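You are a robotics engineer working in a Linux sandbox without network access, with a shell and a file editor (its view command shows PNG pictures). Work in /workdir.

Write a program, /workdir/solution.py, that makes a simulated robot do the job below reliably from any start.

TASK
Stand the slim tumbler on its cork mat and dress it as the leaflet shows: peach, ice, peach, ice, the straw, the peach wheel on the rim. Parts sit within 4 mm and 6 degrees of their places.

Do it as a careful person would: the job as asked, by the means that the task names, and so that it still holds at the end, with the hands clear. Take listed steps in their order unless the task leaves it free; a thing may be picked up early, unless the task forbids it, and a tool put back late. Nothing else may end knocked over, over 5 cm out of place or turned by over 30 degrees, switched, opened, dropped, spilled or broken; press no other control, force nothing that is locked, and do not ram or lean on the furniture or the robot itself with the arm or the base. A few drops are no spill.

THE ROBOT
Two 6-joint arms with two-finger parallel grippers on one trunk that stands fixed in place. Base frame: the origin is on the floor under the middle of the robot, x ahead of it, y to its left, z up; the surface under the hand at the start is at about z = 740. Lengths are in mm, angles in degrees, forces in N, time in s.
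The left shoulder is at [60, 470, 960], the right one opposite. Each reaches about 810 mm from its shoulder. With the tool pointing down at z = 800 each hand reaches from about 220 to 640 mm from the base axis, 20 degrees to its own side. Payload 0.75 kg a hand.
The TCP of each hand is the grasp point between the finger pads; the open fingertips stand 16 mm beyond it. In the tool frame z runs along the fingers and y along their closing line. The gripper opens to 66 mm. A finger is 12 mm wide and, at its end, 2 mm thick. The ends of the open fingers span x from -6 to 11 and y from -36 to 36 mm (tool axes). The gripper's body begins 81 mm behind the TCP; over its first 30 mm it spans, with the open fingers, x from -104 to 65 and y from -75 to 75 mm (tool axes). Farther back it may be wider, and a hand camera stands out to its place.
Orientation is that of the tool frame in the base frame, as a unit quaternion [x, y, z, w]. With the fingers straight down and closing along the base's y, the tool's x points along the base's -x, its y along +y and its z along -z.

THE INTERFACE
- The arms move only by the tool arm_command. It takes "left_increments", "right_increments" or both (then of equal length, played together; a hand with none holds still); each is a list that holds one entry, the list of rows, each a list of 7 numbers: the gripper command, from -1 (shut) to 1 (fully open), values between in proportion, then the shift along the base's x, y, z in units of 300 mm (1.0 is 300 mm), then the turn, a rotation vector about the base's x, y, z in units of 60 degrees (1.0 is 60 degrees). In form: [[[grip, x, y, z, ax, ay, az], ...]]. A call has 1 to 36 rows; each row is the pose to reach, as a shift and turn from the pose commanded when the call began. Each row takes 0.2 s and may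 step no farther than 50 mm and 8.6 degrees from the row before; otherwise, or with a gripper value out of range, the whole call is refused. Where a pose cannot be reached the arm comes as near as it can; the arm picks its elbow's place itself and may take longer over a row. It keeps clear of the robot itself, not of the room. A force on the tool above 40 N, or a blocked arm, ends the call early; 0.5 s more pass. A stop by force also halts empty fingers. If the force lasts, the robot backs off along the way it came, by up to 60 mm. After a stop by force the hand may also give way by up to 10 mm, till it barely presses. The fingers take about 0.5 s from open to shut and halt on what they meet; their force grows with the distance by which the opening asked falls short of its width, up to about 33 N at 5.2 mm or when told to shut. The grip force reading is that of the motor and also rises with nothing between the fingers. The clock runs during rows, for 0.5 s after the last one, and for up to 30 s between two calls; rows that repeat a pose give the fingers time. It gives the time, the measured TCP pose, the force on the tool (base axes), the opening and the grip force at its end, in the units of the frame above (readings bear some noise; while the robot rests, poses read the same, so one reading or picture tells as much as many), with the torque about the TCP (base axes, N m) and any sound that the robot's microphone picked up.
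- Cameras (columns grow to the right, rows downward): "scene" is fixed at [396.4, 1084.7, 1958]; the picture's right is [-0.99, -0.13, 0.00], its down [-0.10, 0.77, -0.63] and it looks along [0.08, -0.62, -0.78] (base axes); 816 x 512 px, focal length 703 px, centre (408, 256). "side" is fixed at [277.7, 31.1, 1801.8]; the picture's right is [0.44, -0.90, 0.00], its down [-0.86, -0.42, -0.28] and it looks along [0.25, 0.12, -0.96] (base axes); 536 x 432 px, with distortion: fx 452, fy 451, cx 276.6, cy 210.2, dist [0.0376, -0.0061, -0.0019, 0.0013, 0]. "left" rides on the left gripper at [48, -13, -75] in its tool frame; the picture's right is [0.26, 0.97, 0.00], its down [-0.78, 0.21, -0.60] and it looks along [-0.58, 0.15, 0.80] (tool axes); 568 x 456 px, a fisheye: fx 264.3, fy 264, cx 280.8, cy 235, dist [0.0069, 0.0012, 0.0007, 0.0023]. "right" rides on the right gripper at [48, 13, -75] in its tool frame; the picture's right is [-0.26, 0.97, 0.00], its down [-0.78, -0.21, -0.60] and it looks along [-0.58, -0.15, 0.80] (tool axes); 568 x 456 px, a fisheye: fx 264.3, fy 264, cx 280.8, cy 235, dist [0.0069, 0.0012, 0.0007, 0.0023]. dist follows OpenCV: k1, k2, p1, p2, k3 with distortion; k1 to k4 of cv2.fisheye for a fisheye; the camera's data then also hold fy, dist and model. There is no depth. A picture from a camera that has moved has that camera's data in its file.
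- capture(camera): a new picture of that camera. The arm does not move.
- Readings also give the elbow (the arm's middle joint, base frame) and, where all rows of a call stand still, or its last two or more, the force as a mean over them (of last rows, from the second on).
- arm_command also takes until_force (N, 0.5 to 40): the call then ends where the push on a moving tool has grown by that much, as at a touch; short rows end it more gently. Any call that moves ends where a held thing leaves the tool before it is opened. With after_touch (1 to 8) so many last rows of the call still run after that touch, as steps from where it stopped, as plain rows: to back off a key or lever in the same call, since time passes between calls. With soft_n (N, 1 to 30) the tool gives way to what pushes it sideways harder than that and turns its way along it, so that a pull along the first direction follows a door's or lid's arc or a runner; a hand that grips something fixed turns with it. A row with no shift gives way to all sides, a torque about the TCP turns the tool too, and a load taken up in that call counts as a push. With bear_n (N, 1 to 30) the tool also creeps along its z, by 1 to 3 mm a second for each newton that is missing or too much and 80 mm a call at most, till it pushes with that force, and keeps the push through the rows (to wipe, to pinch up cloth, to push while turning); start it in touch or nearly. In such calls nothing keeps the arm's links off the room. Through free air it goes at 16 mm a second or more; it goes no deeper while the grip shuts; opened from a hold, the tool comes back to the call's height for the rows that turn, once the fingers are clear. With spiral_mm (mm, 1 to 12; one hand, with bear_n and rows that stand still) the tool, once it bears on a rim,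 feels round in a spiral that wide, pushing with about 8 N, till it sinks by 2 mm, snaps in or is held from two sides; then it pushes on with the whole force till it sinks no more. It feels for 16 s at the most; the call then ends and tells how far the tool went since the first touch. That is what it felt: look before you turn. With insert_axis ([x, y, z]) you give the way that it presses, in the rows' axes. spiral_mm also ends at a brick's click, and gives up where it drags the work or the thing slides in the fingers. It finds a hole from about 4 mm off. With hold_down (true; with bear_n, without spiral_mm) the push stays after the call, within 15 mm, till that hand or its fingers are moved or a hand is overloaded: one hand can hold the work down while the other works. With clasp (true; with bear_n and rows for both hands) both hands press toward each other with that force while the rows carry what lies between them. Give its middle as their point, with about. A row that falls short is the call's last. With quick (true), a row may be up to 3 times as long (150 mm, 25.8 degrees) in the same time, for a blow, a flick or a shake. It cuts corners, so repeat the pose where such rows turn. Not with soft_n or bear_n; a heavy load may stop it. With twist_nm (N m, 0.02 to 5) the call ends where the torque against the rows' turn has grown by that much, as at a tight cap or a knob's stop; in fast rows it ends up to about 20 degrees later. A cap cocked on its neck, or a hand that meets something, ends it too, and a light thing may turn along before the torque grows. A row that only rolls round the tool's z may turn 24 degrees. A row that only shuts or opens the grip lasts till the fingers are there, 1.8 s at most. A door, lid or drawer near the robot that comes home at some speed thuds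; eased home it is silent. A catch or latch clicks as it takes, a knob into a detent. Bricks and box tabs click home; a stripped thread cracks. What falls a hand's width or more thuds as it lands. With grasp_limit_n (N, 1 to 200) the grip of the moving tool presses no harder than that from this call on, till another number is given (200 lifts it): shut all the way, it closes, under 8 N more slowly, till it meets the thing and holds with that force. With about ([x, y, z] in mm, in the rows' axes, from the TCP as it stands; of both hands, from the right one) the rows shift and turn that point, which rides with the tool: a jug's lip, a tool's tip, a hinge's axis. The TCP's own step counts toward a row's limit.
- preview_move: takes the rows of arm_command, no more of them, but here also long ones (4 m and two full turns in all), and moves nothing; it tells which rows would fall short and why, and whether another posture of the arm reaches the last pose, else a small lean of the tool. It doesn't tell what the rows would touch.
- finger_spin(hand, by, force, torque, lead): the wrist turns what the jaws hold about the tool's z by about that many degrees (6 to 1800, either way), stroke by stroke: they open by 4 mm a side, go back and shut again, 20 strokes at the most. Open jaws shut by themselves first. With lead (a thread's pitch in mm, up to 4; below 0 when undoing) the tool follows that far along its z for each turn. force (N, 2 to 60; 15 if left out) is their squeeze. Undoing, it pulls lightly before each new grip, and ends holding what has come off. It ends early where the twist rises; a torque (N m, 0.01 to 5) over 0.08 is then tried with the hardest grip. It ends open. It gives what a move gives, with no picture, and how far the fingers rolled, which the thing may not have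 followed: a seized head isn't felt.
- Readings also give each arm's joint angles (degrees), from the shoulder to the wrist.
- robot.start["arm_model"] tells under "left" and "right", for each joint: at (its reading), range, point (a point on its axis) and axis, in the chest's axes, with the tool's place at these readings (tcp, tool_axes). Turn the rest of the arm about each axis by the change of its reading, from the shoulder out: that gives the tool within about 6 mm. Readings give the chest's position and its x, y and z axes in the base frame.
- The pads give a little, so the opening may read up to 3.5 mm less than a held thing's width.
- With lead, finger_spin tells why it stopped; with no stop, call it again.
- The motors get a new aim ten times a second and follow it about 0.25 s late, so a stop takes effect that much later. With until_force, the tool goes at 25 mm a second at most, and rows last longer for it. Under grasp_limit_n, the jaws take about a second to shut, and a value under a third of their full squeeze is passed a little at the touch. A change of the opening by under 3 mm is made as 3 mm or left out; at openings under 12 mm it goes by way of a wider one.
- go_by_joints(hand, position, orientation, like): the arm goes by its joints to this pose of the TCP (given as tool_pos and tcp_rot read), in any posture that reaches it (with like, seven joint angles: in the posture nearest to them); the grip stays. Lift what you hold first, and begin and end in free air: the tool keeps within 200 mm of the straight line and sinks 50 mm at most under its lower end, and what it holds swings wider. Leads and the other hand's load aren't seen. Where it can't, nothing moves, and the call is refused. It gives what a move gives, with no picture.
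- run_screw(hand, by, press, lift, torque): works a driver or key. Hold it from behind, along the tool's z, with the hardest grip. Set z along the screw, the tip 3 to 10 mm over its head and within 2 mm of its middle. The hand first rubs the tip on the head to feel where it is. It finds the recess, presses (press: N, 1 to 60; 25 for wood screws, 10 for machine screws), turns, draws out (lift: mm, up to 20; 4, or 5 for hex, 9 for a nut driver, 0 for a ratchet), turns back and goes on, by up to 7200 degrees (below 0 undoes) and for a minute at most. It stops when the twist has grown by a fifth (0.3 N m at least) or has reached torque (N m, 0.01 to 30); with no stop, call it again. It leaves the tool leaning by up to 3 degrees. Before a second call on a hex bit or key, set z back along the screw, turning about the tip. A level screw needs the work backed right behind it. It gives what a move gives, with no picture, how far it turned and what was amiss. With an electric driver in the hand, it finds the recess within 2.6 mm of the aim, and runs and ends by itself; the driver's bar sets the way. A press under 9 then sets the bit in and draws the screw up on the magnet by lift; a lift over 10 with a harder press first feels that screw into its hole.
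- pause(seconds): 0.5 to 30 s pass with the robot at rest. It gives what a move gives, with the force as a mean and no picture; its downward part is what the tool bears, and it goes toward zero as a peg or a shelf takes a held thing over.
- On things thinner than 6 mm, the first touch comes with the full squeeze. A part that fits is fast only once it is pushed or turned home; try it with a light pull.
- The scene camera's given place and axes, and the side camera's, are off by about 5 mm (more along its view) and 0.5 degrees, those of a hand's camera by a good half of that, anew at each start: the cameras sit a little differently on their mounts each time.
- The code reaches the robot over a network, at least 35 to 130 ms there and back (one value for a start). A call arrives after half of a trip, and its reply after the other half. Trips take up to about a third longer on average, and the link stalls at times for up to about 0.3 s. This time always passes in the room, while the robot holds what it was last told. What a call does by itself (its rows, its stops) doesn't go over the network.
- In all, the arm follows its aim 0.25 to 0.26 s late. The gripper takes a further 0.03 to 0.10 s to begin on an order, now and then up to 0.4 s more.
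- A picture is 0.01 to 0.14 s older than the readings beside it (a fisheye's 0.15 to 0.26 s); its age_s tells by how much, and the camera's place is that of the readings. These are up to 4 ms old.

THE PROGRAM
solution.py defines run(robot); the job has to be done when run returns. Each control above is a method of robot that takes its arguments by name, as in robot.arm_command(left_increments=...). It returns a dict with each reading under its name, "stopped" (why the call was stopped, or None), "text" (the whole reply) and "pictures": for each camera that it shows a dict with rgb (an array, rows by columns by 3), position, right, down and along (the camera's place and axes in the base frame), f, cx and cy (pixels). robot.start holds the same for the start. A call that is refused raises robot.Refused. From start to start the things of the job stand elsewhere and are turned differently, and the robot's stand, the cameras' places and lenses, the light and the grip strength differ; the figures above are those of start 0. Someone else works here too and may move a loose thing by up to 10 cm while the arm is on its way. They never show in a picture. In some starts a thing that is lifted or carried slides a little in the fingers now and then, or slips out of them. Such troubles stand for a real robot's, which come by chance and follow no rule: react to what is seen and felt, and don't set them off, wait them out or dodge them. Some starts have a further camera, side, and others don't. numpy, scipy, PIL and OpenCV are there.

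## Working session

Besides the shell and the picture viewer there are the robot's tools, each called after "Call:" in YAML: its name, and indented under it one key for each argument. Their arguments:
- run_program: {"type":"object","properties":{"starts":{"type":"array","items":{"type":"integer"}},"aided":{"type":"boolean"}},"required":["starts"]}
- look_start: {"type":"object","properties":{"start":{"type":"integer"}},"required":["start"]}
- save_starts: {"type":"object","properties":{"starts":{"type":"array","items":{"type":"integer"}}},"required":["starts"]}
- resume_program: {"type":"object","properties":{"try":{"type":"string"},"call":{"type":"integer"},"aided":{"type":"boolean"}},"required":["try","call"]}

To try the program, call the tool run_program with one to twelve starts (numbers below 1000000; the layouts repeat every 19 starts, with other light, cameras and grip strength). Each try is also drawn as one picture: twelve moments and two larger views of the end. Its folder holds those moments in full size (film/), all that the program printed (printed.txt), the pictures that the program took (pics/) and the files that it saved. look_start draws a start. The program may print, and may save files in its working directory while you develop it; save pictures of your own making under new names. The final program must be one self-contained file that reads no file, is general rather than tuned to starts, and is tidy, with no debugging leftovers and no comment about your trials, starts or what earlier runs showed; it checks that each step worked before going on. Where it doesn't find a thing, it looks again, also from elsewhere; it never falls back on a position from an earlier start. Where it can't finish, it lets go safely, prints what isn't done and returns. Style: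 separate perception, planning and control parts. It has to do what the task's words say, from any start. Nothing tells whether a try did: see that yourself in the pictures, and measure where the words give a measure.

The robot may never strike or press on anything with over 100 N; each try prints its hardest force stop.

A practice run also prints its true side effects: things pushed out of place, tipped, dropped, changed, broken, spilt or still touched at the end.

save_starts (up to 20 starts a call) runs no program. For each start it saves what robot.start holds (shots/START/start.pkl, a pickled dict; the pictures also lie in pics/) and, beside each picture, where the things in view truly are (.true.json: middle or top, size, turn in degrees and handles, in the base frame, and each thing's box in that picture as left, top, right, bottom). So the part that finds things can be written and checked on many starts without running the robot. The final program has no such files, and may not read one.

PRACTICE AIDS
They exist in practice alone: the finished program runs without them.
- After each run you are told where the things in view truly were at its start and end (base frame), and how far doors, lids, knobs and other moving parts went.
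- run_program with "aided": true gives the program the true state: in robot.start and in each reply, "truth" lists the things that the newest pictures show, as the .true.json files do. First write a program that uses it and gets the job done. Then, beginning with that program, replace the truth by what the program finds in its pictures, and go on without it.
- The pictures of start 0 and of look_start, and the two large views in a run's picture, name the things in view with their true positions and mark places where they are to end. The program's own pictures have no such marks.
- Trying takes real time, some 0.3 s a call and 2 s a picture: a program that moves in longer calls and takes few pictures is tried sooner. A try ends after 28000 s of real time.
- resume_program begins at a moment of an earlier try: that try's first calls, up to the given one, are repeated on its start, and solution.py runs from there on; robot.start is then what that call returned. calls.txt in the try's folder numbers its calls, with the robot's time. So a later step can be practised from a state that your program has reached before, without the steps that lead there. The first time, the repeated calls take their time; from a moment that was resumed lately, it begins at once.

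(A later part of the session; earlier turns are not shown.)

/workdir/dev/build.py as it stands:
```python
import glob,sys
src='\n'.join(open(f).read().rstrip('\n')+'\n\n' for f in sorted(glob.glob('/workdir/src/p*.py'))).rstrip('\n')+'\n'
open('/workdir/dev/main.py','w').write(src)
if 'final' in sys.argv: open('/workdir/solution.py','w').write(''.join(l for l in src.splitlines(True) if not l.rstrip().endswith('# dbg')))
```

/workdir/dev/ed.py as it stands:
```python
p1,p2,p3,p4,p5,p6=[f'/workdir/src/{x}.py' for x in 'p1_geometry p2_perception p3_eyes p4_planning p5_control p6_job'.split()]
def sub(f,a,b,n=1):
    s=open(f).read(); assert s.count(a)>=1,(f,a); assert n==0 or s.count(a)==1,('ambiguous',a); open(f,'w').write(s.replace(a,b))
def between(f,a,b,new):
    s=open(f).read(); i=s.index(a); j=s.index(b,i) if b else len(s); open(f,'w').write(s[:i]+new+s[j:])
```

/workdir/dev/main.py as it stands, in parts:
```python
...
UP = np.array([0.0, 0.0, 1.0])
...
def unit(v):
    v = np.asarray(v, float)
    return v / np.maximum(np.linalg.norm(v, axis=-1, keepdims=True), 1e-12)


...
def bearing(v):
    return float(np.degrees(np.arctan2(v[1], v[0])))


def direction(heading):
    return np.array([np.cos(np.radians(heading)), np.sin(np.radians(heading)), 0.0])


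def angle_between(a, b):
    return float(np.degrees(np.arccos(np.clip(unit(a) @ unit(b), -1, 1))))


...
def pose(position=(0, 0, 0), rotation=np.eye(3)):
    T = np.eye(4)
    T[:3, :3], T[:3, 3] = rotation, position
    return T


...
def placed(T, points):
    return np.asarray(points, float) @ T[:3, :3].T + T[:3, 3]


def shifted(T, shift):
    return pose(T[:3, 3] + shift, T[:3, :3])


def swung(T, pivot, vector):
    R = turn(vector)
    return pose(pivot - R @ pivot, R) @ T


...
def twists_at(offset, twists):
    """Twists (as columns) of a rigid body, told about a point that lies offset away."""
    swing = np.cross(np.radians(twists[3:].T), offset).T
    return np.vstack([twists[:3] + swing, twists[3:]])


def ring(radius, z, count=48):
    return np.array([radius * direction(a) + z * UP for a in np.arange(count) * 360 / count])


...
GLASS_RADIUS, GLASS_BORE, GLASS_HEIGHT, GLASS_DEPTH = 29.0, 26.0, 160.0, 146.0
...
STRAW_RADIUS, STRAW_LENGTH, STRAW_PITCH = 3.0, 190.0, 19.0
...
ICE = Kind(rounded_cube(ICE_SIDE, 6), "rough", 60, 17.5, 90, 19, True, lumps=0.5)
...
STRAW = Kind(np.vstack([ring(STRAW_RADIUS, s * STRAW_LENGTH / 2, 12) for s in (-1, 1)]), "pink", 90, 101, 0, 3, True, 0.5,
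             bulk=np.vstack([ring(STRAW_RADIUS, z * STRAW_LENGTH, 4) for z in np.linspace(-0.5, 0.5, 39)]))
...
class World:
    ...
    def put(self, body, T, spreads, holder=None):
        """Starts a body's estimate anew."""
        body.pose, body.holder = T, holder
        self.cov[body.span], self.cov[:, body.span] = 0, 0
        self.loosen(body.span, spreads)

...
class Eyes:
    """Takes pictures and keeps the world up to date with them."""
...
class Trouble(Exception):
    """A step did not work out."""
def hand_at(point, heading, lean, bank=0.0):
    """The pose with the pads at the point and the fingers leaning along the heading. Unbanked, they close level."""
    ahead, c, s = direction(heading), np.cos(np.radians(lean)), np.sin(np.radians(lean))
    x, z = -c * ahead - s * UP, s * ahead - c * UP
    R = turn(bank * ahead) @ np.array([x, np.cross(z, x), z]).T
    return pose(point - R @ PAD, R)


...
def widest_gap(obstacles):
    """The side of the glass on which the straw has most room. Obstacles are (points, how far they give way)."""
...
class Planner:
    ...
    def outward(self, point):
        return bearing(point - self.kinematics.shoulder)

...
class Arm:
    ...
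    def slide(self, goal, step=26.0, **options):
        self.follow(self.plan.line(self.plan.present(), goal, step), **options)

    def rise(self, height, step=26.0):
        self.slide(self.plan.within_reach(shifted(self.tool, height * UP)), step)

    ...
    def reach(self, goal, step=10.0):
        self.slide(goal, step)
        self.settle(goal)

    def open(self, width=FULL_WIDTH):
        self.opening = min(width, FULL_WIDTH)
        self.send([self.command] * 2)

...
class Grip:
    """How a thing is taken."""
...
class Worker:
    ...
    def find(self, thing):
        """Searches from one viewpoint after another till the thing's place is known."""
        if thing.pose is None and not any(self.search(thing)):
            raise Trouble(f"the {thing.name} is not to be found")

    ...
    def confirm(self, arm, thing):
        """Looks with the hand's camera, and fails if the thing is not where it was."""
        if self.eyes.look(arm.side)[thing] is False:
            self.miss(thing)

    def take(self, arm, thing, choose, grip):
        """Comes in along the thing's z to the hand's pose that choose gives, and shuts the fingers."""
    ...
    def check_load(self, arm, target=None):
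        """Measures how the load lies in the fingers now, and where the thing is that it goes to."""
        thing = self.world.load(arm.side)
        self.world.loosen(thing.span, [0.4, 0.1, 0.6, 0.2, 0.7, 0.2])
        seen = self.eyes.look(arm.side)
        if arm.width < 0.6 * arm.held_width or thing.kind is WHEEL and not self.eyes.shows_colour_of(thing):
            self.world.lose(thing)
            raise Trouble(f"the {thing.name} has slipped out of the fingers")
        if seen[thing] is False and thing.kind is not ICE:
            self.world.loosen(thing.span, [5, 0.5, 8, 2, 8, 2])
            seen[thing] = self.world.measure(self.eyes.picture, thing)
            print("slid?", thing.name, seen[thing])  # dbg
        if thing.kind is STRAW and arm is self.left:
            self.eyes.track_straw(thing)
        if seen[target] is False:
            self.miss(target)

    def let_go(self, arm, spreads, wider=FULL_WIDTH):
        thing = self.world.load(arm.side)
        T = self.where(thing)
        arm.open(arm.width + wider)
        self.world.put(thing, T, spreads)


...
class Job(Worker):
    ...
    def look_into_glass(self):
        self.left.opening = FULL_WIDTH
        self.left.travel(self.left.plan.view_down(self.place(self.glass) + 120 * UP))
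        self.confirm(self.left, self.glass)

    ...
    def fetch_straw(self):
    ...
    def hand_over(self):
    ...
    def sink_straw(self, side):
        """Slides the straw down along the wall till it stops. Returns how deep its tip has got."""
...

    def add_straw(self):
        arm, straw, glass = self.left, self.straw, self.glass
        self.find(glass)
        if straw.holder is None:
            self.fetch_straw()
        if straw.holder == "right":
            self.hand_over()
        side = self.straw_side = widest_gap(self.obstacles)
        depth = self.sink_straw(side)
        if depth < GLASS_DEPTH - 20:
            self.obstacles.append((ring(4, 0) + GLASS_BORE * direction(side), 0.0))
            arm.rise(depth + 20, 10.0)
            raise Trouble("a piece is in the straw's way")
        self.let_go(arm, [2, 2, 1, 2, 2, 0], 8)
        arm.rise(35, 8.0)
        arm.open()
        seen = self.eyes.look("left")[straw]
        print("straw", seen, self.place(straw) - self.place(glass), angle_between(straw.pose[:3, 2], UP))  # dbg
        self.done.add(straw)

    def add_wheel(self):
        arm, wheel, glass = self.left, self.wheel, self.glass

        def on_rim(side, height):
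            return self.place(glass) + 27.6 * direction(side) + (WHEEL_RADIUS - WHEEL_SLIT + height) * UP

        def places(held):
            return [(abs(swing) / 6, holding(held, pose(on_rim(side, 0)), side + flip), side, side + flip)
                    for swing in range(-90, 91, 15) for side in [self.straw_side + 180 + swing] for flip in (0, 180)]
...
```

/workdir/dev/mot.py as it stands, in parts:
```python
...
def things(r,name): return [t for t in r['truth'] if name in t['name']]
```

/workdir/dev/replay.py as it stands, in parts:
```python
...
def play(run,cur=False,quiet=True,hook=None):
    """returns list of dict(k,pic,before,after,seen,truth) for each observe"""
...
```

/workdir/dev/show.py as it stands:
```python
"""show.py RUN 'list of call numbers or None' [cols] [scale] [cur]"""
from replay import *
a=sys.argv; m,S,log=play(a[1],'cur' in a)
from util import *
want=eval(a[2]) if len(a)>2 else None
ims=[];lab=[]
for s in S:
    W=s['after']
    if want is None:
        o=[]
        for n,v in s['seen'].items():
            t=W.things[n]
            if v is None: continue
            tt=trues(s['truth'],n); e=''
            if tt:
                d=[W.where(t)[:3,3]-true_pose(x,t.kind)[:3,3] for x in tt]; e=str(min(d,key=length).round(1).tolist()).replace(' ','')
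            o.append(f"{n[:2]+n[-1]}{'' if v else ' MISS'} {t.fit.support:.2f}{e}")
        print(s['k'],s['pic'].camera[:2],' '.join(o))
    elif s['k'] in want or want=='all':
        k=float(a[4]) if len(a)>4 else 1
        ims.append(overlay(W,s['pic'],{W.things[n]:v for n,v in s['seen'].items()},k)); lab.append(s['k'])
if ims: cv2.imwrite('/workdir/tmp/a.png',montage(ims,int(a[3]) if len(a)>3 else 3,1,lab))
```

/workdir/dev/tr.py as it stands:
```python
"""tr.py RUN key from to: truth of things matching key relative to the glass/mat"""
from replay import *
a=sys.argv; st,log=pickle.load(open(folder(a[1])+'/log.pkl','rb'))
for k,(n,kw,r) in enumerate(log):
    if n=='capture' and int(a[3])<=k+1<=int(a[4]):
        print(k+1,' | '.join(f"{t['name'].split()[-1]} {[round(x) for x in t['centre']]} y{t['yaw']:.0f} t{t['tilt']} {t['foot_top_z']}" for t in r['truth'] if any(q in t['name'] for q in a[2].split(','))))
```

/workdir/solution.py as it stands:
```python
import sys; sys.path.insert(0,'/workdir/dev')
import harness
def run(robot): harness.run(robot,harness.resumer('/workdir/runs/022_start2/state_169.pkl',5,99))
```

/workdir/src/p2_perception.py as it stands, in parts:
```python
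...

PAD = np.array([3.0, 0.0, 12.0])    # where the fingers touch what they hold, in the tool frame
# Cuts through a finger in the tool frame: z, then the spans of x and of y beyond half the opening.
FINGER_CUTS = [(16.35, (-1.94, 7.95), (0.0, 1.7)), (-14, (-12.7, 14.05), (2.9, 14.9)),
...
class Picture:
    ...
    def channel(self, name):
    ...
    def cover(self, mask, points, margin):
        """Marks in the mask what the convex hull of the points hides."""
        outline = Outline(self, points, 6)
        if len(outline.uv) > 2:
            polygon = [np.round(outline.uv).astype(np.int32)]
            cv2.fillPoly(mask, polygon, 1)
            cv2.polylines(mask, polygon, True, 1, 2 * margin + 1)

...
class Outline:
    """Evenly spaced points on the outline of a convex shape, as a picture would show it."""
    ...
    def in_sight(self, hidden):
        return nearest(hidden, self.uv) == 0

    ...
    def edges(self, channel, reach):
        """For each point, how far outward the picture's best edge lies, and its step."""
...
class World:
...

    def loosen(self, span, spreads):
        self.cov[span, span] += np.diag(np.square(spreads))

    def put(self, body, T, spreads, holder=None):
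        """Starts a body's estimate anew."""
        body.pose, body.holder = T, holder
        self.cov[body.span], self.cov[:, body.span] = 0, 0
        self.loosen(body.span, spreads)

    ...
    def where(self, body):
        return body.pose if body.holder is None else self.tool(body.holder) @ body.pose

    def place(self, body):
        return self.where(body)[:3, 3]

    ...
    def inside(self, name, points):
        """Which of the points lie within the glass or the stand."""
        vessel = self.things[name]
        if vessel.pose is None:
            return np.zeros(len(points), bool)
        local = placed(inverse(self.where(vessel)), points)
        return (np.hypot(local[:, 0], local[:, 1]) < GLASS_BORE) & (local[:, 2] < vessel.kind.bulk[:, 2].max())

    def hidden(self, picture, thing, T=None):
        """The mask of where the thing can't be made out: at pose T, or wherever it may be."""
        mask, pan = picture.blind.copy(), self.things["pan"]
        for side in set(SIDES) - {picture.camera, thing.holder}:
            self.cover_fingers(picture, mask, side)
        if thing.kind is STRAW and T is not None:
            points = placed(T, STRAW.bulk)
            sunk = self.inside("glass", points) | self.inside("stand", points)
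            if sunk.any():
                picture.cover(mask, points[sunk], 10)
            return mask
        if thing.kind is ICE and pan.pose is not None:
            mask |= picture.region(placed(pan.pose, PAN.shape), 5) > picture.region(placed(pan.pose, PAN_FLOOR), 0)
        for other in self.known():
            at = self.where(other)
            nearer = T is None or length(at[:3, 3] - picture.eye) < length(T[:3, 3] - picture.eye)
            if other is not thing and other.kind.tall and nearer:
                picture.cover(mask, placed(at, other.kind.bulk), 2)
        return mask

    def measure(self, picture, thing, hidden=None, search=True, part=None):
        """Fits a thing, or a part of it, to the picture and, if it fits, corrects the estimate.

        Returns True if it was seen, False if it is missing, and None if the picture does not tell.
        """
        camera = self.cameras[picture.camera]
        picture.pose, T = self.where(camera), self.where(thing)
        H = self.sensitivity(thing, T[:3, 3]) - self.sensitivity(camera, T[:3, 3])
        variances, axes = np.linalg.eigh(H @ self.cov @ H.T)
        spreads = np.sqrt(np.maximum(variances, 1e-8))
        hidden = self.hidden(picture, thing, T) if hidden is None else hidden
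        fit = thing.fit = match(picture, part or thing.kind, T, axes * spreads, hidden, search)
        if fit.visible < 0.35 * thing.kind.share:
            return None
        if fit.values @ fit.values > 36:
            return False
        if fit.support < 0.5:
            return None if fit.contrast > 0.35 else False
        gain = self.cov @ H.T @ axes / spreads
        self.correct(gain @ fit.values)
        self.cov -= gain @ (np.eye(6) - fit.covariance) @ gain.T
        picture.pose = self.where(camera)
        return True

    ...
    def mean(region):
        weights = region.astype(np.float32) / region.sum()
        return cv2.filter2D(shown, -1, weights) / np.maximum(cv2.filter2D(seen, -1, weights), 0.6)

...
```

```bash
cd /workdir/dev && python tr.py 24 striped,tumbler 84 140; python tr.py 24 wheel,tumbler,striped 150 190; ls ../runs/024_start2/film | tail -4
```

```text
87 tumbler [549, 238, 825] y-96 t0 [745.0, 905.0] | straw [411, 4, 943] y-116 t24 [854.0, 1031.0]
89 tumbler [549, 238, 825] y-96 t0 [745.0, 905.0] | straw [411, 4, 943] y-116 t24 [855.0, 1032.0]
91 tumbler [549, 238, 825] y-96 t0 [745.0, 905.0] | straw [565, 253, 1024] y-48 t1 [929.0, 1119.0]
95 tumbler [549, 238, 825] y-96 t0 [745.0, 905.0] | straw [561, 254, 1008] y-48 t1 [913.0, 1103.0]
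98 tumbler [549, 238, 825] y-96 t0 [745.0, 905.0] | straw [561, 252, 1010] y-48 t1 [915.0, 1105.0]
103 tumbler [549, 238, 825] y-96 t0 [745.0, 905.0] | straw [563, 256, 992] y-50 t1 [897.0, 1087.0]
105 tumbler [549, 238, 825] y-96 t0 [745.0, 905.0] | straw [563, 256, 980] y-52 t1 [885.0, 1075.0]
107 tumbler [549, 238, 825] y-96 t0 [745.0, 905.0] | straw [561, 257, 968] y-53 t2 [873.0, 1063.0]
109 tumbler [549, 238, 825] y-96 t0 [745.0, 905.0] | straw [560, 257, 957] y-54 t3 [862.0, 1052.0]
111 tumbler [549, 238, 825] y-96 t0 [745.0, 905.0] | straw [561, 257, 946] y-55 t2 [851.0, 1041.0]
113 tumbler [549, 238, 825] y-96 t0 [745.0, 905.0] | straw [561, 257, 934] y-55 t2 [839.0, 1029.0]
115 tumbler [549, 238, 825] y-96 t0 [745.0, 905.0] | straw [561, 257, 922] y-55 t2 [827.0, 1017.0]
117 tumbler [549, 238, 825] y-96 t0 [745.0, 905.0] | straw [561, 257, 911] y-54 t2 [816.0, 1006.0]
119 tumbler [549, 238, 825] y-96 t0 [745.0, 905.0] | straw [561, 257, 900] y-53 t2 [805.0, 995.0]
121 tumbler [549, 238, 825] y-96 t0 [745.0, 905.0] | straw [561, 256, 888] y-53 t3 [793.0, 983.0]
123 tumbler [549, 238, 825] y-96 t0 [745.0, 905.0] | straw [561, 256, 877] y-54 t3 [782.0, 972.0]
125 tumbler [549, 238, 825] y-96 t0 [745.0, 905.0] | straw [561, 257, 865] y-53 t2 [770.0, 960.0]
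127 tumbler [549, 238, 825] y-96 t0 [745.0, 905.0] | straw [561, 257, 854] y-53 t3 [759.0, 949.0]
130 tumbler [549, 238, 825] y-96 t0 [745.0, 905.0] | straw [561, 257, 854] y-53 t3 [759.0, 949.0]
134 tumbler [549, 238, 825] y-96 t0 [745.0, 905.0] | straw [567, 246, 853] y-53 t10 [759.0, 947.0]
136 tumbler [549, 238, 825] y-96 t0 [745.0, 905.0] | straw [567, 246, 853] y-53 t10 [759.0, 947.0]
138 tumbler [549, 238, 825] y-96 t0 [745.0, 905.0] | straw [567, 246, 853] y-53 t10 [759.0, 947.0]
152 tumbler [549, 238, 825] y-96 t0 [745.0, 905.0] | wheel [387, -12, 786] y-140 t0 [761.0, 811.0] | straw [567, 246, 853] y-53 t10 [759.0, 947.0]
158 tumbler [549, 238, 825] y-96 t0 [745.0, 905.0] | wheel [385, -10, 821] y-140 t0 [796.0, 846.0] | straw [567, 246, 853] y-53 t10 [759.0, 947.0]
161 tumbler [549, 238, 825] y-96 t0 [745.0, 905.0] | wheel [534, 219, 963] y41 t3 [938.0, 989.0] | straw [567, 246, 853] y-53 t10 [759.0, 947.0]
166 tumbler [549, 238, 825] y-96 t0 [745.0, 905.0] | wheel [529, 222, 936] y42 t1 [911.0, 961.0] | straw [567, 246, 853] y-53 t10 [759.0, 947.0]
168 tumbler [549, 238, 825] y-96 t0 [745.0, 905.0] | wheel [529, 222, 937] y42 t1 [912.0, 962.0] | straw [567, 246, 853] y-53 t10 [759.0, 947.0]
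174 tumbler [549, 238, 825] y-96 t0 [745.0, 905.0] | wheel [529, 222, 924] y41 t1 [899.0, 949.0] | straw [567, 246, 853] y-53 t10 [759.0, 947.0]
179 tumbler [549, 238, 825] y-96 t0 [745.0, 905.0] | wheel [529, 220, 914] y41 t1 [889.0, 939.0] | straw [567, 246, 853] y-53 t10 [759.0, 947.0]
184 tumbler [549, 238, 825] y-96 t0 [745.0, 905.0] | wheel [530, 219, 909] y41 t0 [884.0, 934.0] | straw [567, 246, 853] y-53 t10 [759.0, 947.0]
186 tumbler [549, 238, 825] y-96 t0 [745.0, 905.0] | wheel [530, 219, 909] y41 t0 [884.0, 934.0] | straw [567, 246, 853] y-53 t10 [759.0, 947.0]
188 tumbler [549, 238, 825] y-96 t0 [745.0, 905.0] | wheel [530, 219, 909] y41 t0 [884.0, 934.0] | straw [567, 246, 853] y-53 t10 [759.0, 947.0]
08_400s.png
09_422s.png
10_467s.png
11_467s.png
```

View /workdir/runs/024_start2/film.png

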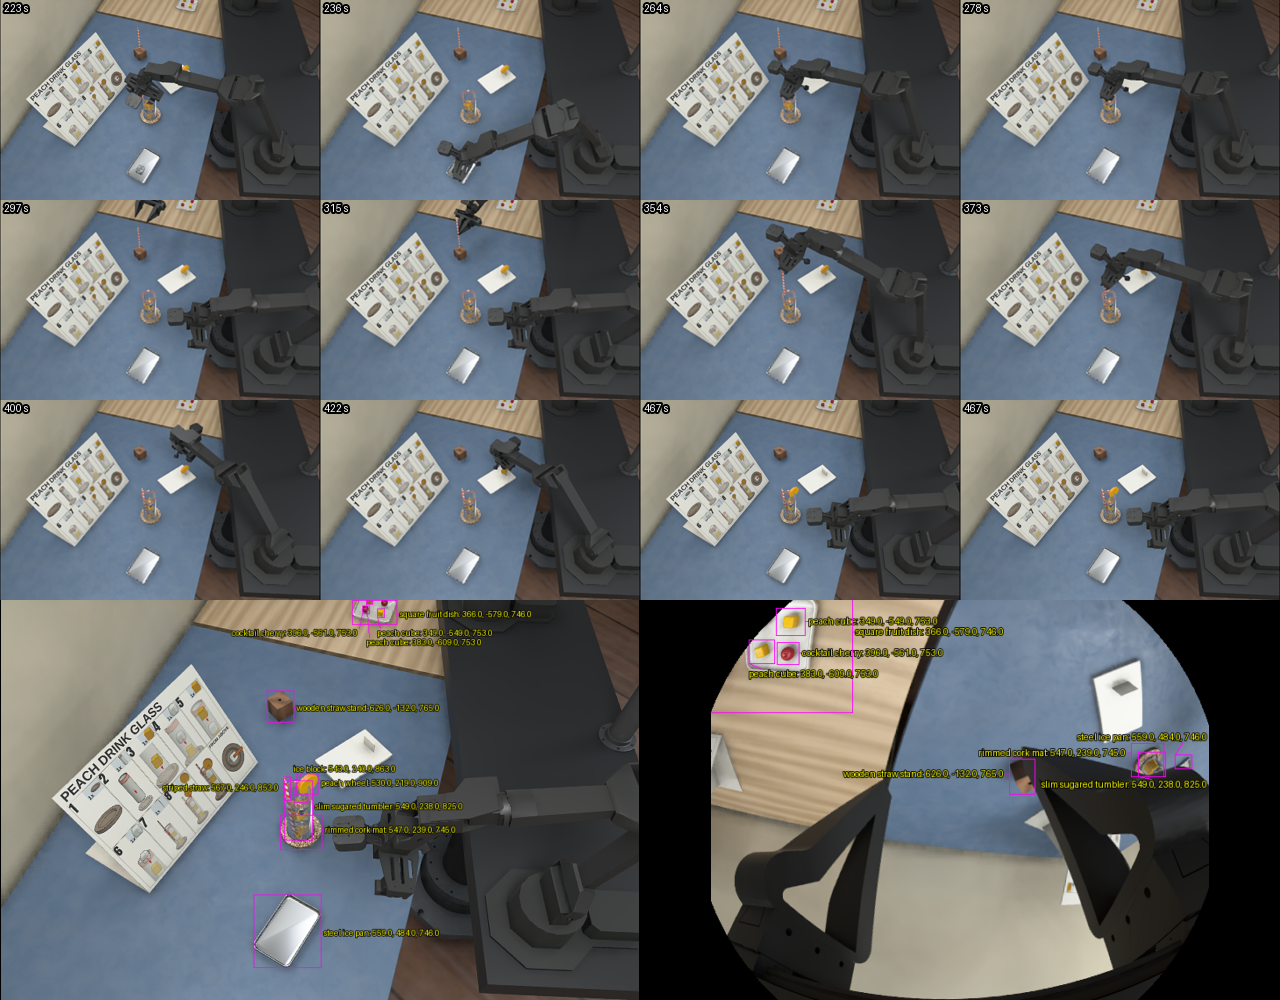

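```bash
cd /workdir/dev && cat > t12.py <<'E'
from replay import *
np.set_printoptions(precision=1,suppress=True)
def hook(m,r):
    o=m.Eyes.track_straw
    def f(e,straw):
        v=o(e,straw); P=straw.pose; z=P[:3,2]; at=P[:3,3]+z*((m.PAD-P[:3,3])@z)
        W=e.world; T=W.where(straw); g=W.place(W.things['glass']); t=[x for x in r.truth if 'striped' in x['name']][0]; tg=[x for x in r.truth if 'tumbler' in x['name']][0]
        print(r.k,'axis at pads',at-m.PAD,'top',round((P[:3,3]+95*z-at)@z,1),'ang %.1f'%np.degrees(np.arctan2(z[0],-z[2])),'mid',T[:3,3]-g,'true',np.array(t['centre'])-tg['centre']-[0,0,80],'t %.1f'%m.angle_between(T[:3,2],m.UP),t['tilt'])
        return v
    m.Eyes.track_straw=f; m._o=o
m,S,log=play(sys.argv[1],'cur' in sys.argv,hook=hook)
E
python t12.py 24; python show.py 24 "[91,103,115,123,127,134]" 3 1
```

```text
87 axis at pads [-0.4  0.1  0.2] top 10.9 ang -28.4 mid [-139.6 -233.6   34.5] true [-138. -234.   38.] t 24.5 24
89 axis at pads [ 0.6  0.  -0.3] top 11.9 ang -28.3 mid [-140.  -232.4   35.8] true [-138. -234.   38.] t 24.7 24
91 axis at pads [ 0.8 -0.  -0.4] top 12.2 ang -28.2 mid [ 13.7  14.7 118.6] true [ 16.  15. 119.] t 0.7 1
95 axis at pads [ 1.  -0.1 -0.5] top 12.3 ang -28.2 mid [  9.6  16.1 102.6] true [ 12.  16. 103.] t 0.3 1
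98 axis at pads [ 1.1 -0.1 -0.6] top 12.4 ang -28.2 mid [  9.4  14.3 104.5] true [ 12.  14. 105.] t 0.5 1
103 axis at pads [ 0.1  0.  -0. ] top 11.5 ang -28.2 mid [13.3 18.6 86. ] true [14. 18. 87.] t 1.7 1
105 axis at pads [-1.2  0.3  0.7] top 9.7 ang -28.6 mid [14.5 17.8 72.1] true [14. 18. 75.] t 1.3 1
107 axis at pads [-2.5  0.4  1.4] top 8.4 ang -29.0 mid [16.2 18.5 59.3] true [12. 19. 63.] t 1.5 2
109 axis at pads [-3.9  0.4  2.2] top 7.0 ang -29.5 mid [15.7 18.5 46.1] true [11. 19. 52.] t 1.9 3
111 axis at pads [-5.1  0.5  3. ] top 5.8 ang -30.0 mid [17.8 17.8 34.4] true [12. 19. 41.] t 2.1 2
113 axis at pads [-6.   0.6  3.5] top 5.1 ang -30.4 mid [17.6 17.6 21.8] true [12. 19. 29.] t 2.3 2
115 axis at pads [-7.   0.8  4.2] top 4.3 ang -30.9 mid [17.8 17.4  8.3] true [12. 19. 17.] t 2.7 2
117 axis at pads [-7.6  0.6  4.8] top 4.4 ang -32.2 mid [17.  19.1 -2.9] true [12. 19.  6.] t 4.0 2
119 axis at pads [-8.4  0.6  5.4] top 3.6 ang -32.5 mid [ 17.5  18.9 -14.7] true [12. 19. -5.] t 4.2 2
121 axis at pads [-8.8  0.8  5.7] top 3.2 ang -32.7 mid [ 18.2  17.4 -27.5] true [ 12.  18. -17.] t 4.2 3
123 axis at pads [-9.2  0.9  6. ] top 2.9 ang -33.0 mid [ 17.6  17.4 -38.3] true [ 12.  18. -28.] t 4.4 3
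125 axis at pads [-9.3  0.9  6. ] top 3.3 ang -32.8 mid [ 19.8  19.9 -50.2] true [ 12.  19. -40.] t 4.5 2
127 axis at pads [-9.3  0.9  5.9] top 3.0 ang -32.3 mid [ 20.1  19.3 -61.7] true [ 12.  19. -51.] t 4.2 3
130 axis at pads [39.1 -3.5 -3.2] top 16.7 ang -4.8 mid [ 12.4  22.6 -58.5] true [ 12.  19. -51.] t 25.2 3
```

View /workdir/tmp/a.png

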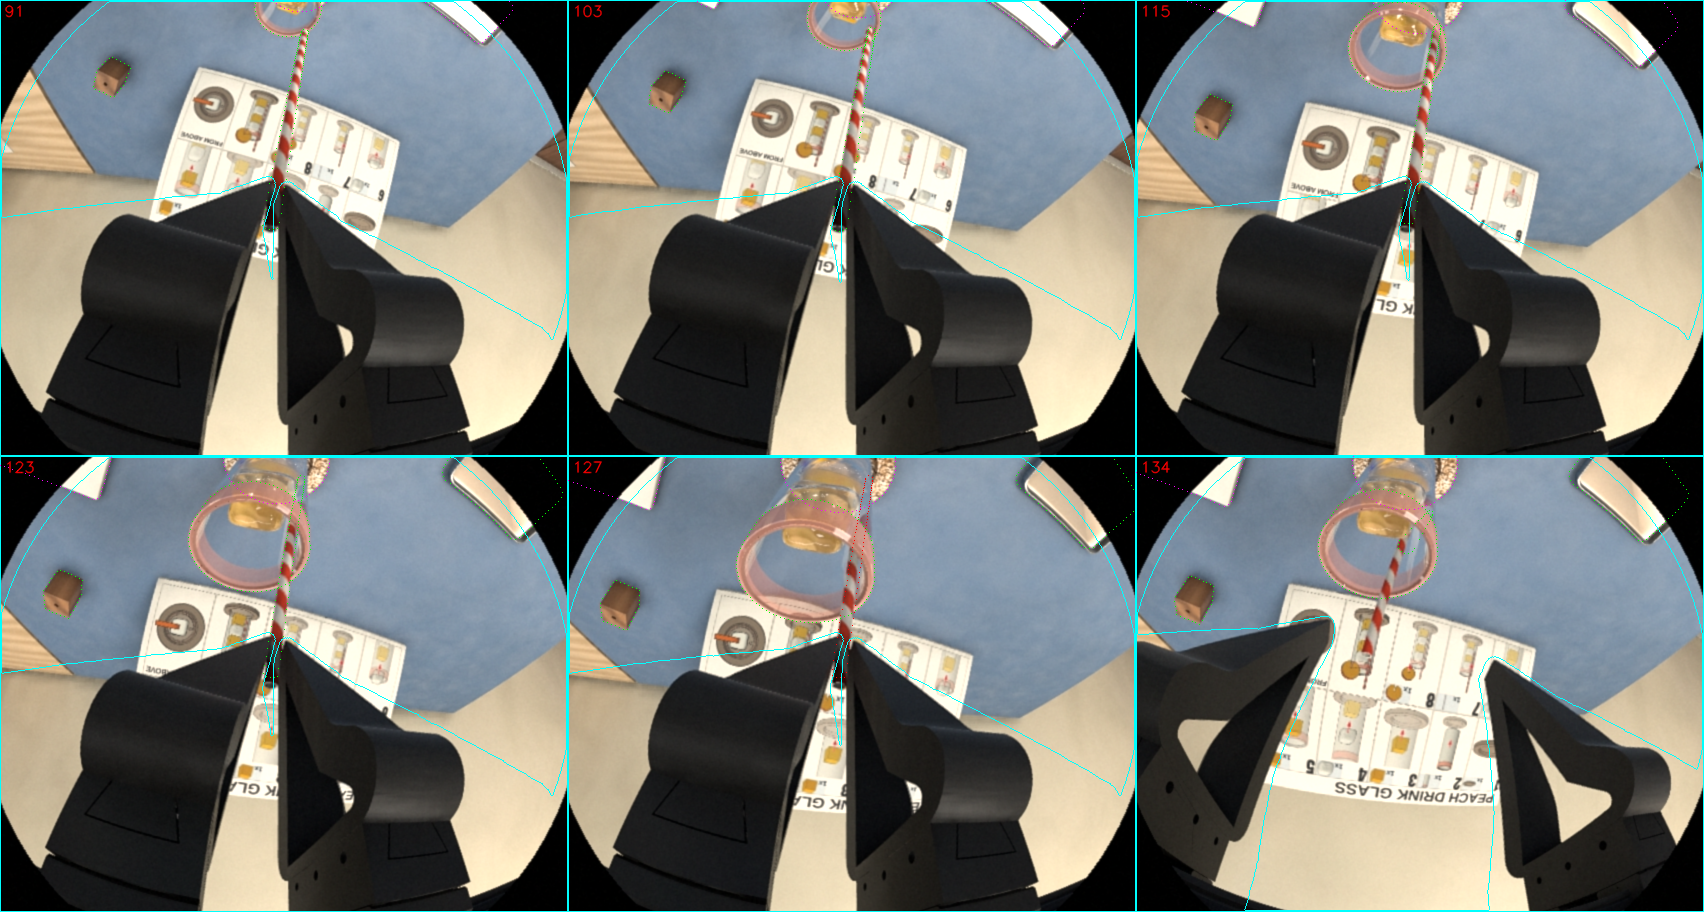

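```bash
cd /workdir/dev && cat > e5.py <<'E'
from ed import *
sub(p2,'''
PAD = np.array''','''STRAW_END = replace(STRAW, shape=np.vstack([ring(STRAW_RADIUS, STRAW_LENGTH / 2 - z, 12) for z in (0, 65)]))

PAD = np.array''')
between(p2,'    def loosen(self, span, spreads):','    def put(','''    def loosen(self, span, spreads, lever=None):
        """Adds doubt. For a pose, the turns may be about a point that lies a lever short of its origin."""
        root = np.diag(spreads) if lever is None else twists_at(lever, np.diag(spreads))
        self.cov[span, span] += root @ root.T

''')
between(p2,'        if thing.kind is STRAW and T is not None:','        if thing.kind is ICE and pan','''        if thing.kind is STRAW and T is not None:
            points = placed(T, STRAW.bulk)
            if self.inside("stand", points).any():
                picture.cover(mask, points[self.inside("stand", points)], 10)
            return mask
''')
sub(p2,'''        hidden = self.hidden(picture, thing, T) if hidden is None else hidden
''','''        if thing.kind is STRAW and self.inside("glass", placed(T, STRAW.bulk)).any():
            if thing.holder is not None:
                return None
            part = STRAW_END
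        hidden = self.hidden(picture, thing, T) if hidden is None else hidden
''')
sub(p6,'''        self.world.loosen(thing.span, [0.4, 0.1, 0.6, 0.2, 0.7, 0.2])
''','''        lever = thing.pose[:3, 3] - PAD
        self.world.loosen(thing.span, [0.05 if thing.kind is STRAW else 0.4, 0.1, 0.6, 0.2, 0.7, 0.2], lever)
''')
sub(p6,'[5, 0.5, 8, 2, 8, 2])','[5, 0.5, 8, 2, 8, 2], lever)')
between(p6,'    def add_straw(self):','    def add_wheel','''    def release_straw(self):
        """Lets the straw fall against what is next to it, and measures it from two sides."""
        arm, straw = self.left, self.straw
        self.let_go(arm, [2, 2, 0.7, 0, 0, 0], 8)
        self.world.loosen(straw.span, [0, 0, 0, 5, 5, 0], STRAW_LENGTH / 2 * UP)
        arm.rise(35, 8.0)
        arm.open()
        self.confirm(arm, straw)
        print("straw", self.place(straw) - self.place(self.glass), round(self.straw_lean(), 1), round(straw.fit.support, 2))  # dbg
        self.look_into_glass()
        print("straw", self.place(straw) - self.place(self.glass), round(self.straw_lean(), 1), round(straw.fit.support, 2))  # dbg

    def straw_lean(self):
        return angle_between(self.where(self.straw)[:3, 2], UP)

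    def right_straw(self):
        """Takes the leaning straw again and moves its tip under the place where it rests."""
        arm, straw = self.left, self.straw

        def choose():
            T = self.where(straw)
            heading = arm.plan.outward(T[:3, 3]) - bearing(T[:3, 0])
            options = [(abs(swing) / 10, T @ hand_at((STRAW_LENGTH / 2 - self.STRAW_HOLD) * UP, heading + swing, 29))
                       for swing in (0, -20, 20)]
            return arm.plan.choose(options, 40, [straw], rise=30)

        self.take(arm, straw, choose, Grip(4, 40, 2 * STRAW_RADIUS, self.STRAW_HOLD))
        T = self.where(straw)
        upright = swung(arm.tool, T[:3, 3], (self.straw_lean() - 1) * unit(np.cross(T[:3, 2], UP)))
        arm.rise(4, 3.0)
        arm.reach(shifted(upright, 4 * UP), 3.0)
        arm.slide(upright, 3.0)

    def add_straw(self):
        arm, straw, glass = self.left, self.straw, self.glass
        self.find(glass)
        if straw.holder is None:
            self.fetch_straw()
        if straw.holder == "right":
            self.hand_over()
        side = self.straw_side = widest_gap(self.obstacles)
        depth = self.sink_straw(side)
        if depth < GLASS_DEPTH - 20:
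            self.obstacles.append((ring(4, 0) + GLASS_BORE * direction(side), 0.0))
            arm.rise(depth + 20, 10.0)
            raise Trouble("a piece is in the straw's way")
        self.release_straw()
        for _ in range(3):
            if self.straw_lean() > 4.5:
                self.right_straw()
                self.release_straw()
        self.done.add(straw)

''')
E
python e5.py; python build.py; python t12.py 24 cur 2>&1 | tail -16; ls ../runs/024_start2/*.pkl
```

```text
98 axis at pads [-1.3  0.2  0.7] top 8.5 ang -28.8 mid [ 11.   13.9 100.7] true [ 12.  14. 105.] t 0.5 1
103 axis at pads [-1.3  0.2  0.7] top 8.8 ang -28.5 mid [14.5 18.8 83.3] true [14. 18. 87.] t 2.0 1
105 axis at pads [-1.3  0.2  0.7] top 8.6 ang -29.1 mid [14.2 18.8 71. ] true [14. 18. 75.] t 1.8 1
107 axis at pads [-1.3  0.2  0.7] top 8.7 ang -29.7 mid [14.2 20.3 59.7] true [12. 19. 63.] t 2.4 2
109 axis at pads [-1.3  0.2  0.7] top 8.8 ang -29.7 mid [13.  20.7 47.9] true [11. 19. 52.] t 2.7 3
111 axis at pads [-1.3  0.2  0.7] top 8.9 ang -30.0 mid [14.2 20.5 37.6] true [12. 19. 41.] t 2.9 2
113 axis at pads [-1.3  0.2  0.7] top 9.0 ang -30.0 mid [13.5 20.5 26. ] true [12. 19. 29.] t 3.0 2
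115 axis at pads [-1.3  0.2  0.7] top 9.0 ang -30.0 mid [13.5 20.5 13.3] true [12. 19. 17.] t 3.0 2
117 axis at pads [-1.3  0.2  0.7] top 9.0 ang -28.5 mid [16.  21.3  2.2] true [12. 19.  6.] t 3.5 2
119 axis at pads [-1.3  0.2  0.7] top 9.5 ang -29.6 mid [14.6 21.9 -8.3] true [12. 19. -5.] t 3.5 2
121 axis at pads [-1.3  0.2  0.7] top 9.2 ang -29.6 mid [ 15.1  20.5 -21. ] true [ 12.  18. -17.] t 3.5 3
123 axis at pads [-1.3  0.2  0.7] top 9.2 ang -29.6 mid [ 14.4  20.5 -31.4] true [ 12.  18. -28.] t 3.5 3
125 axis at pads [-1.3  0.2  0.7] top 9.8 ang -29.6 mid [ 16.2  22.9 -43. ] true [ 12.  19. -40.] t 4.1 2
127 axis at pads [-1.3  0.2  0.7] top 9.6 ang -29.6 mid [ 15.7  22.5 -54.5] true [ 12.  19. -51.] t 4.2 3
130 axis at pads [-1.3  0.2  0.7] top 11.1 ang -29.6 mid [ 16.7  22.3 -54.7] true [ 12.  19. -51.] t 4.2 3
DIVERGED at 187 capture capture
../runs/024_start2/log.pkl
../runs/024_start2/state_134.pkl
../runs/024_start2/state_186.pkl
../runs/024_start2/state_50.pkl
```

```bash
cd /workdir/dev && python t12.py 24 cur 2>&1 | head -5; python - <<'E'
from replay import *
m,S,log=play('24',True)
for s in S:
    if 52<=s['k']<=89:
        W=s['after']; t=W.things['straw']; tt=[x for x in s['truth'] if 'striped' in x['name']]
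        if t.pose is not None and tt: print(s['k'],s['pic'].camera,t.holder,s['seen'].get('straw'),round(t.fit.support,2),(W.place(t)-tt[0]['centre']).round(1),tt[0]['tilt'])
E
python show.py 24 "[57,64,70,72,75,82]" 3 1 cur
```

```text
87 axis at pads [ 1.2 -0.1 -0.6] top 11.1 ang -28.1 mid [-139.8 -232.5   34.1] true [-138. -234.   38.] t 24.8 24
89 axis at pads [ 0.5 -0.  -0.3] top 10.3 ang -28.2 mid [-139.9 -233.1   34.3] true [-138. -234.   38.] t 24.7 24
91 axis at pads [-0.1  0.   0. ] top 9.8 ang -28.4 mid [ 14.4  14.6 116.2] true [ 16.  15. 119.] t 0.7 1
95 axis at pads [-0.7  0.1  0.4] top 9.1 ang -28.6 mid [10.9 15.8 99.3] true [ 12.  16. 103.] t 0.6 1
98 axis at pads [-1.3  0.2  0.7] top 8.5 ang -28.8 mid [ 11.   13.9 100.7] true [ 12.  14. 105.] t 0.5 1
DIVERGED at 187 capture capture
55 right None True 1.03 [ 3.2 -2.5 -2.5] 2
57 right None True 0.94 [ 3.4 -2.5 -2.8] 2
60 right None True 1.02 [ 3.4 -2.5 -3. ] 2
63 right None True 1.08 [ 4.7 -2.2 -4.7] 2
69 right right True 1.03 [ 6.7  0.5 -4.9] 24
71 left right True 1.04 [ 5.1 -0.8 -5. ] 24
73 left right True 0.98 [ 5.  -0.9 -5.3] 24
77 left right True 0.99 [ 4.9  0.1 -3.7] 24
80 left right True 0.99 [ 4.9  1.1 -3.2] 24
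87 left left True 1.04 [ 5.4  0.  -1.3] 24
89 left left True 1.01 [ 5.3 -0.3 -0.5] 24
DIVERGED at 187 capture capture
```

View /workdir/tmp/a.png

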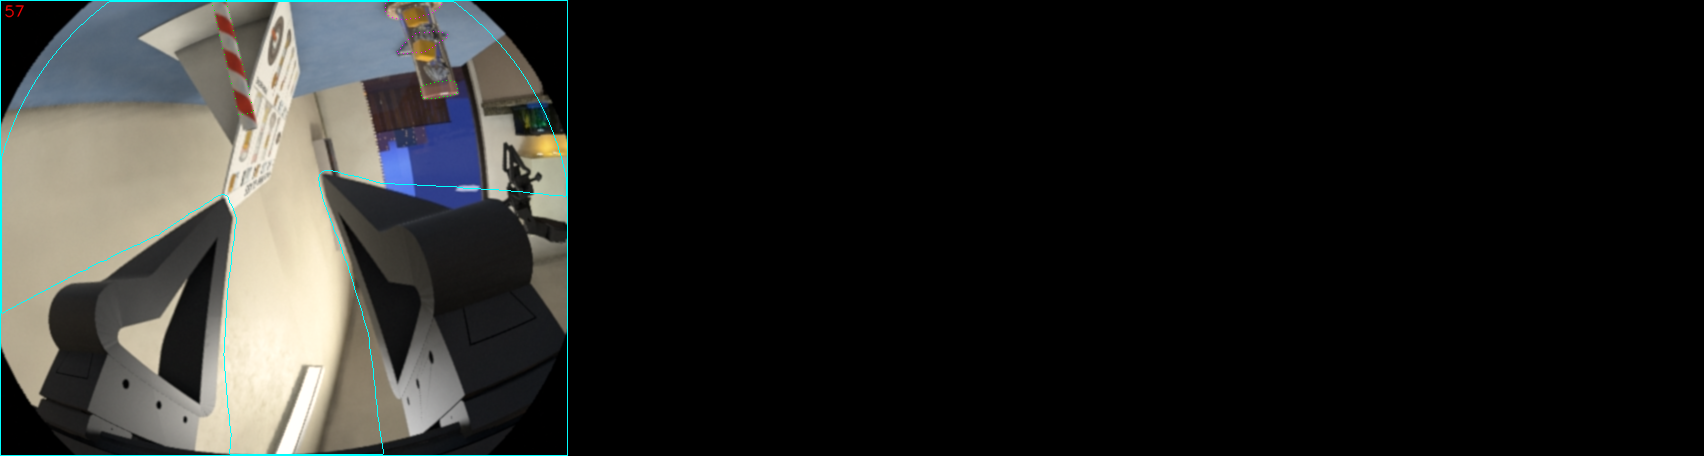

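```bash
cd /workdir/dev && python - <<'E'
from replay import *
m,S,log=play('24',False)
for s in S:
    if s['k'] in (57,60,63,69,71,73,77,80,87,89,91,95):
        W=s['after']; t=W.things['straw']; pic=s['pic']; T=W.where(t)
        o=m.Outline(pic,m.placed(T,t.kind.shape)); off,st=o.edges(pic.channel('pink'),3); ok=o.in_sight(W.hidden(pic,t,T))&(st>50)
        sc=pic.data['f']/np.linalg.norm(o.points-pic.eye,axis=1)
        print(s['k'],[(round(np.median(sc[q]),1),round(np.mean(off[q]),2)) for q in (ok&(sc<np.median(sc[ok])),ok&(sc>=np.median(sc[ok])))])
E
python show.py 24 "[63,69,71,73,77,80]" 3 1 
```

```text
57 [(np.float64(2.3), np.float64(-0.26)), (np.float64(2.5), np.float64(-0.48))]
60 [(np.float64(2.3), np.float64(-0.18)), (np.float64(2.6), np.float64(-0.62))]
63 [(np.float64(2.1), np.float64(-0.9)), (np.float64(2.3), np.float64(-0.71))]
69 [(np.float64(2.1), np.float64(-1.41)), (np.float64(2.4), np.float64(-0.95))]
71 [(np.float64(1.4), np.float64(-0.79)), (np.float64(1.8), np.float64(-0.49))]
73 [(np.float64(1.6), np.float64(-0.91)), (np.float64(2.0), np.float64(-0.81))]
77 [(np.float64(1.6), np.float64(-0.77)), (np.float64(2.2), np.float64(-0.83))]
80 [(np.float64(1.5), np.float64(-0.98)), (np.float64(2.3), np.float64(-1.04))]
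87 [(np.float64(1.5), np.float64(-0.84)), (np.float64(2.2), np.float64(-1.28))]
89 [(np.float64(1.4), np.float64(-0.8)), (np.float64(2.1), np.float64(-1.23))]
91 [(np.float64(1.3), np.float64(-0.83)), (np.float64(2.0), np.float64(-1.34))]
95 [(np.float64(1.3), np.float64(-0.89)), (np.float64(2.0), np.float64(-1.45))]
```

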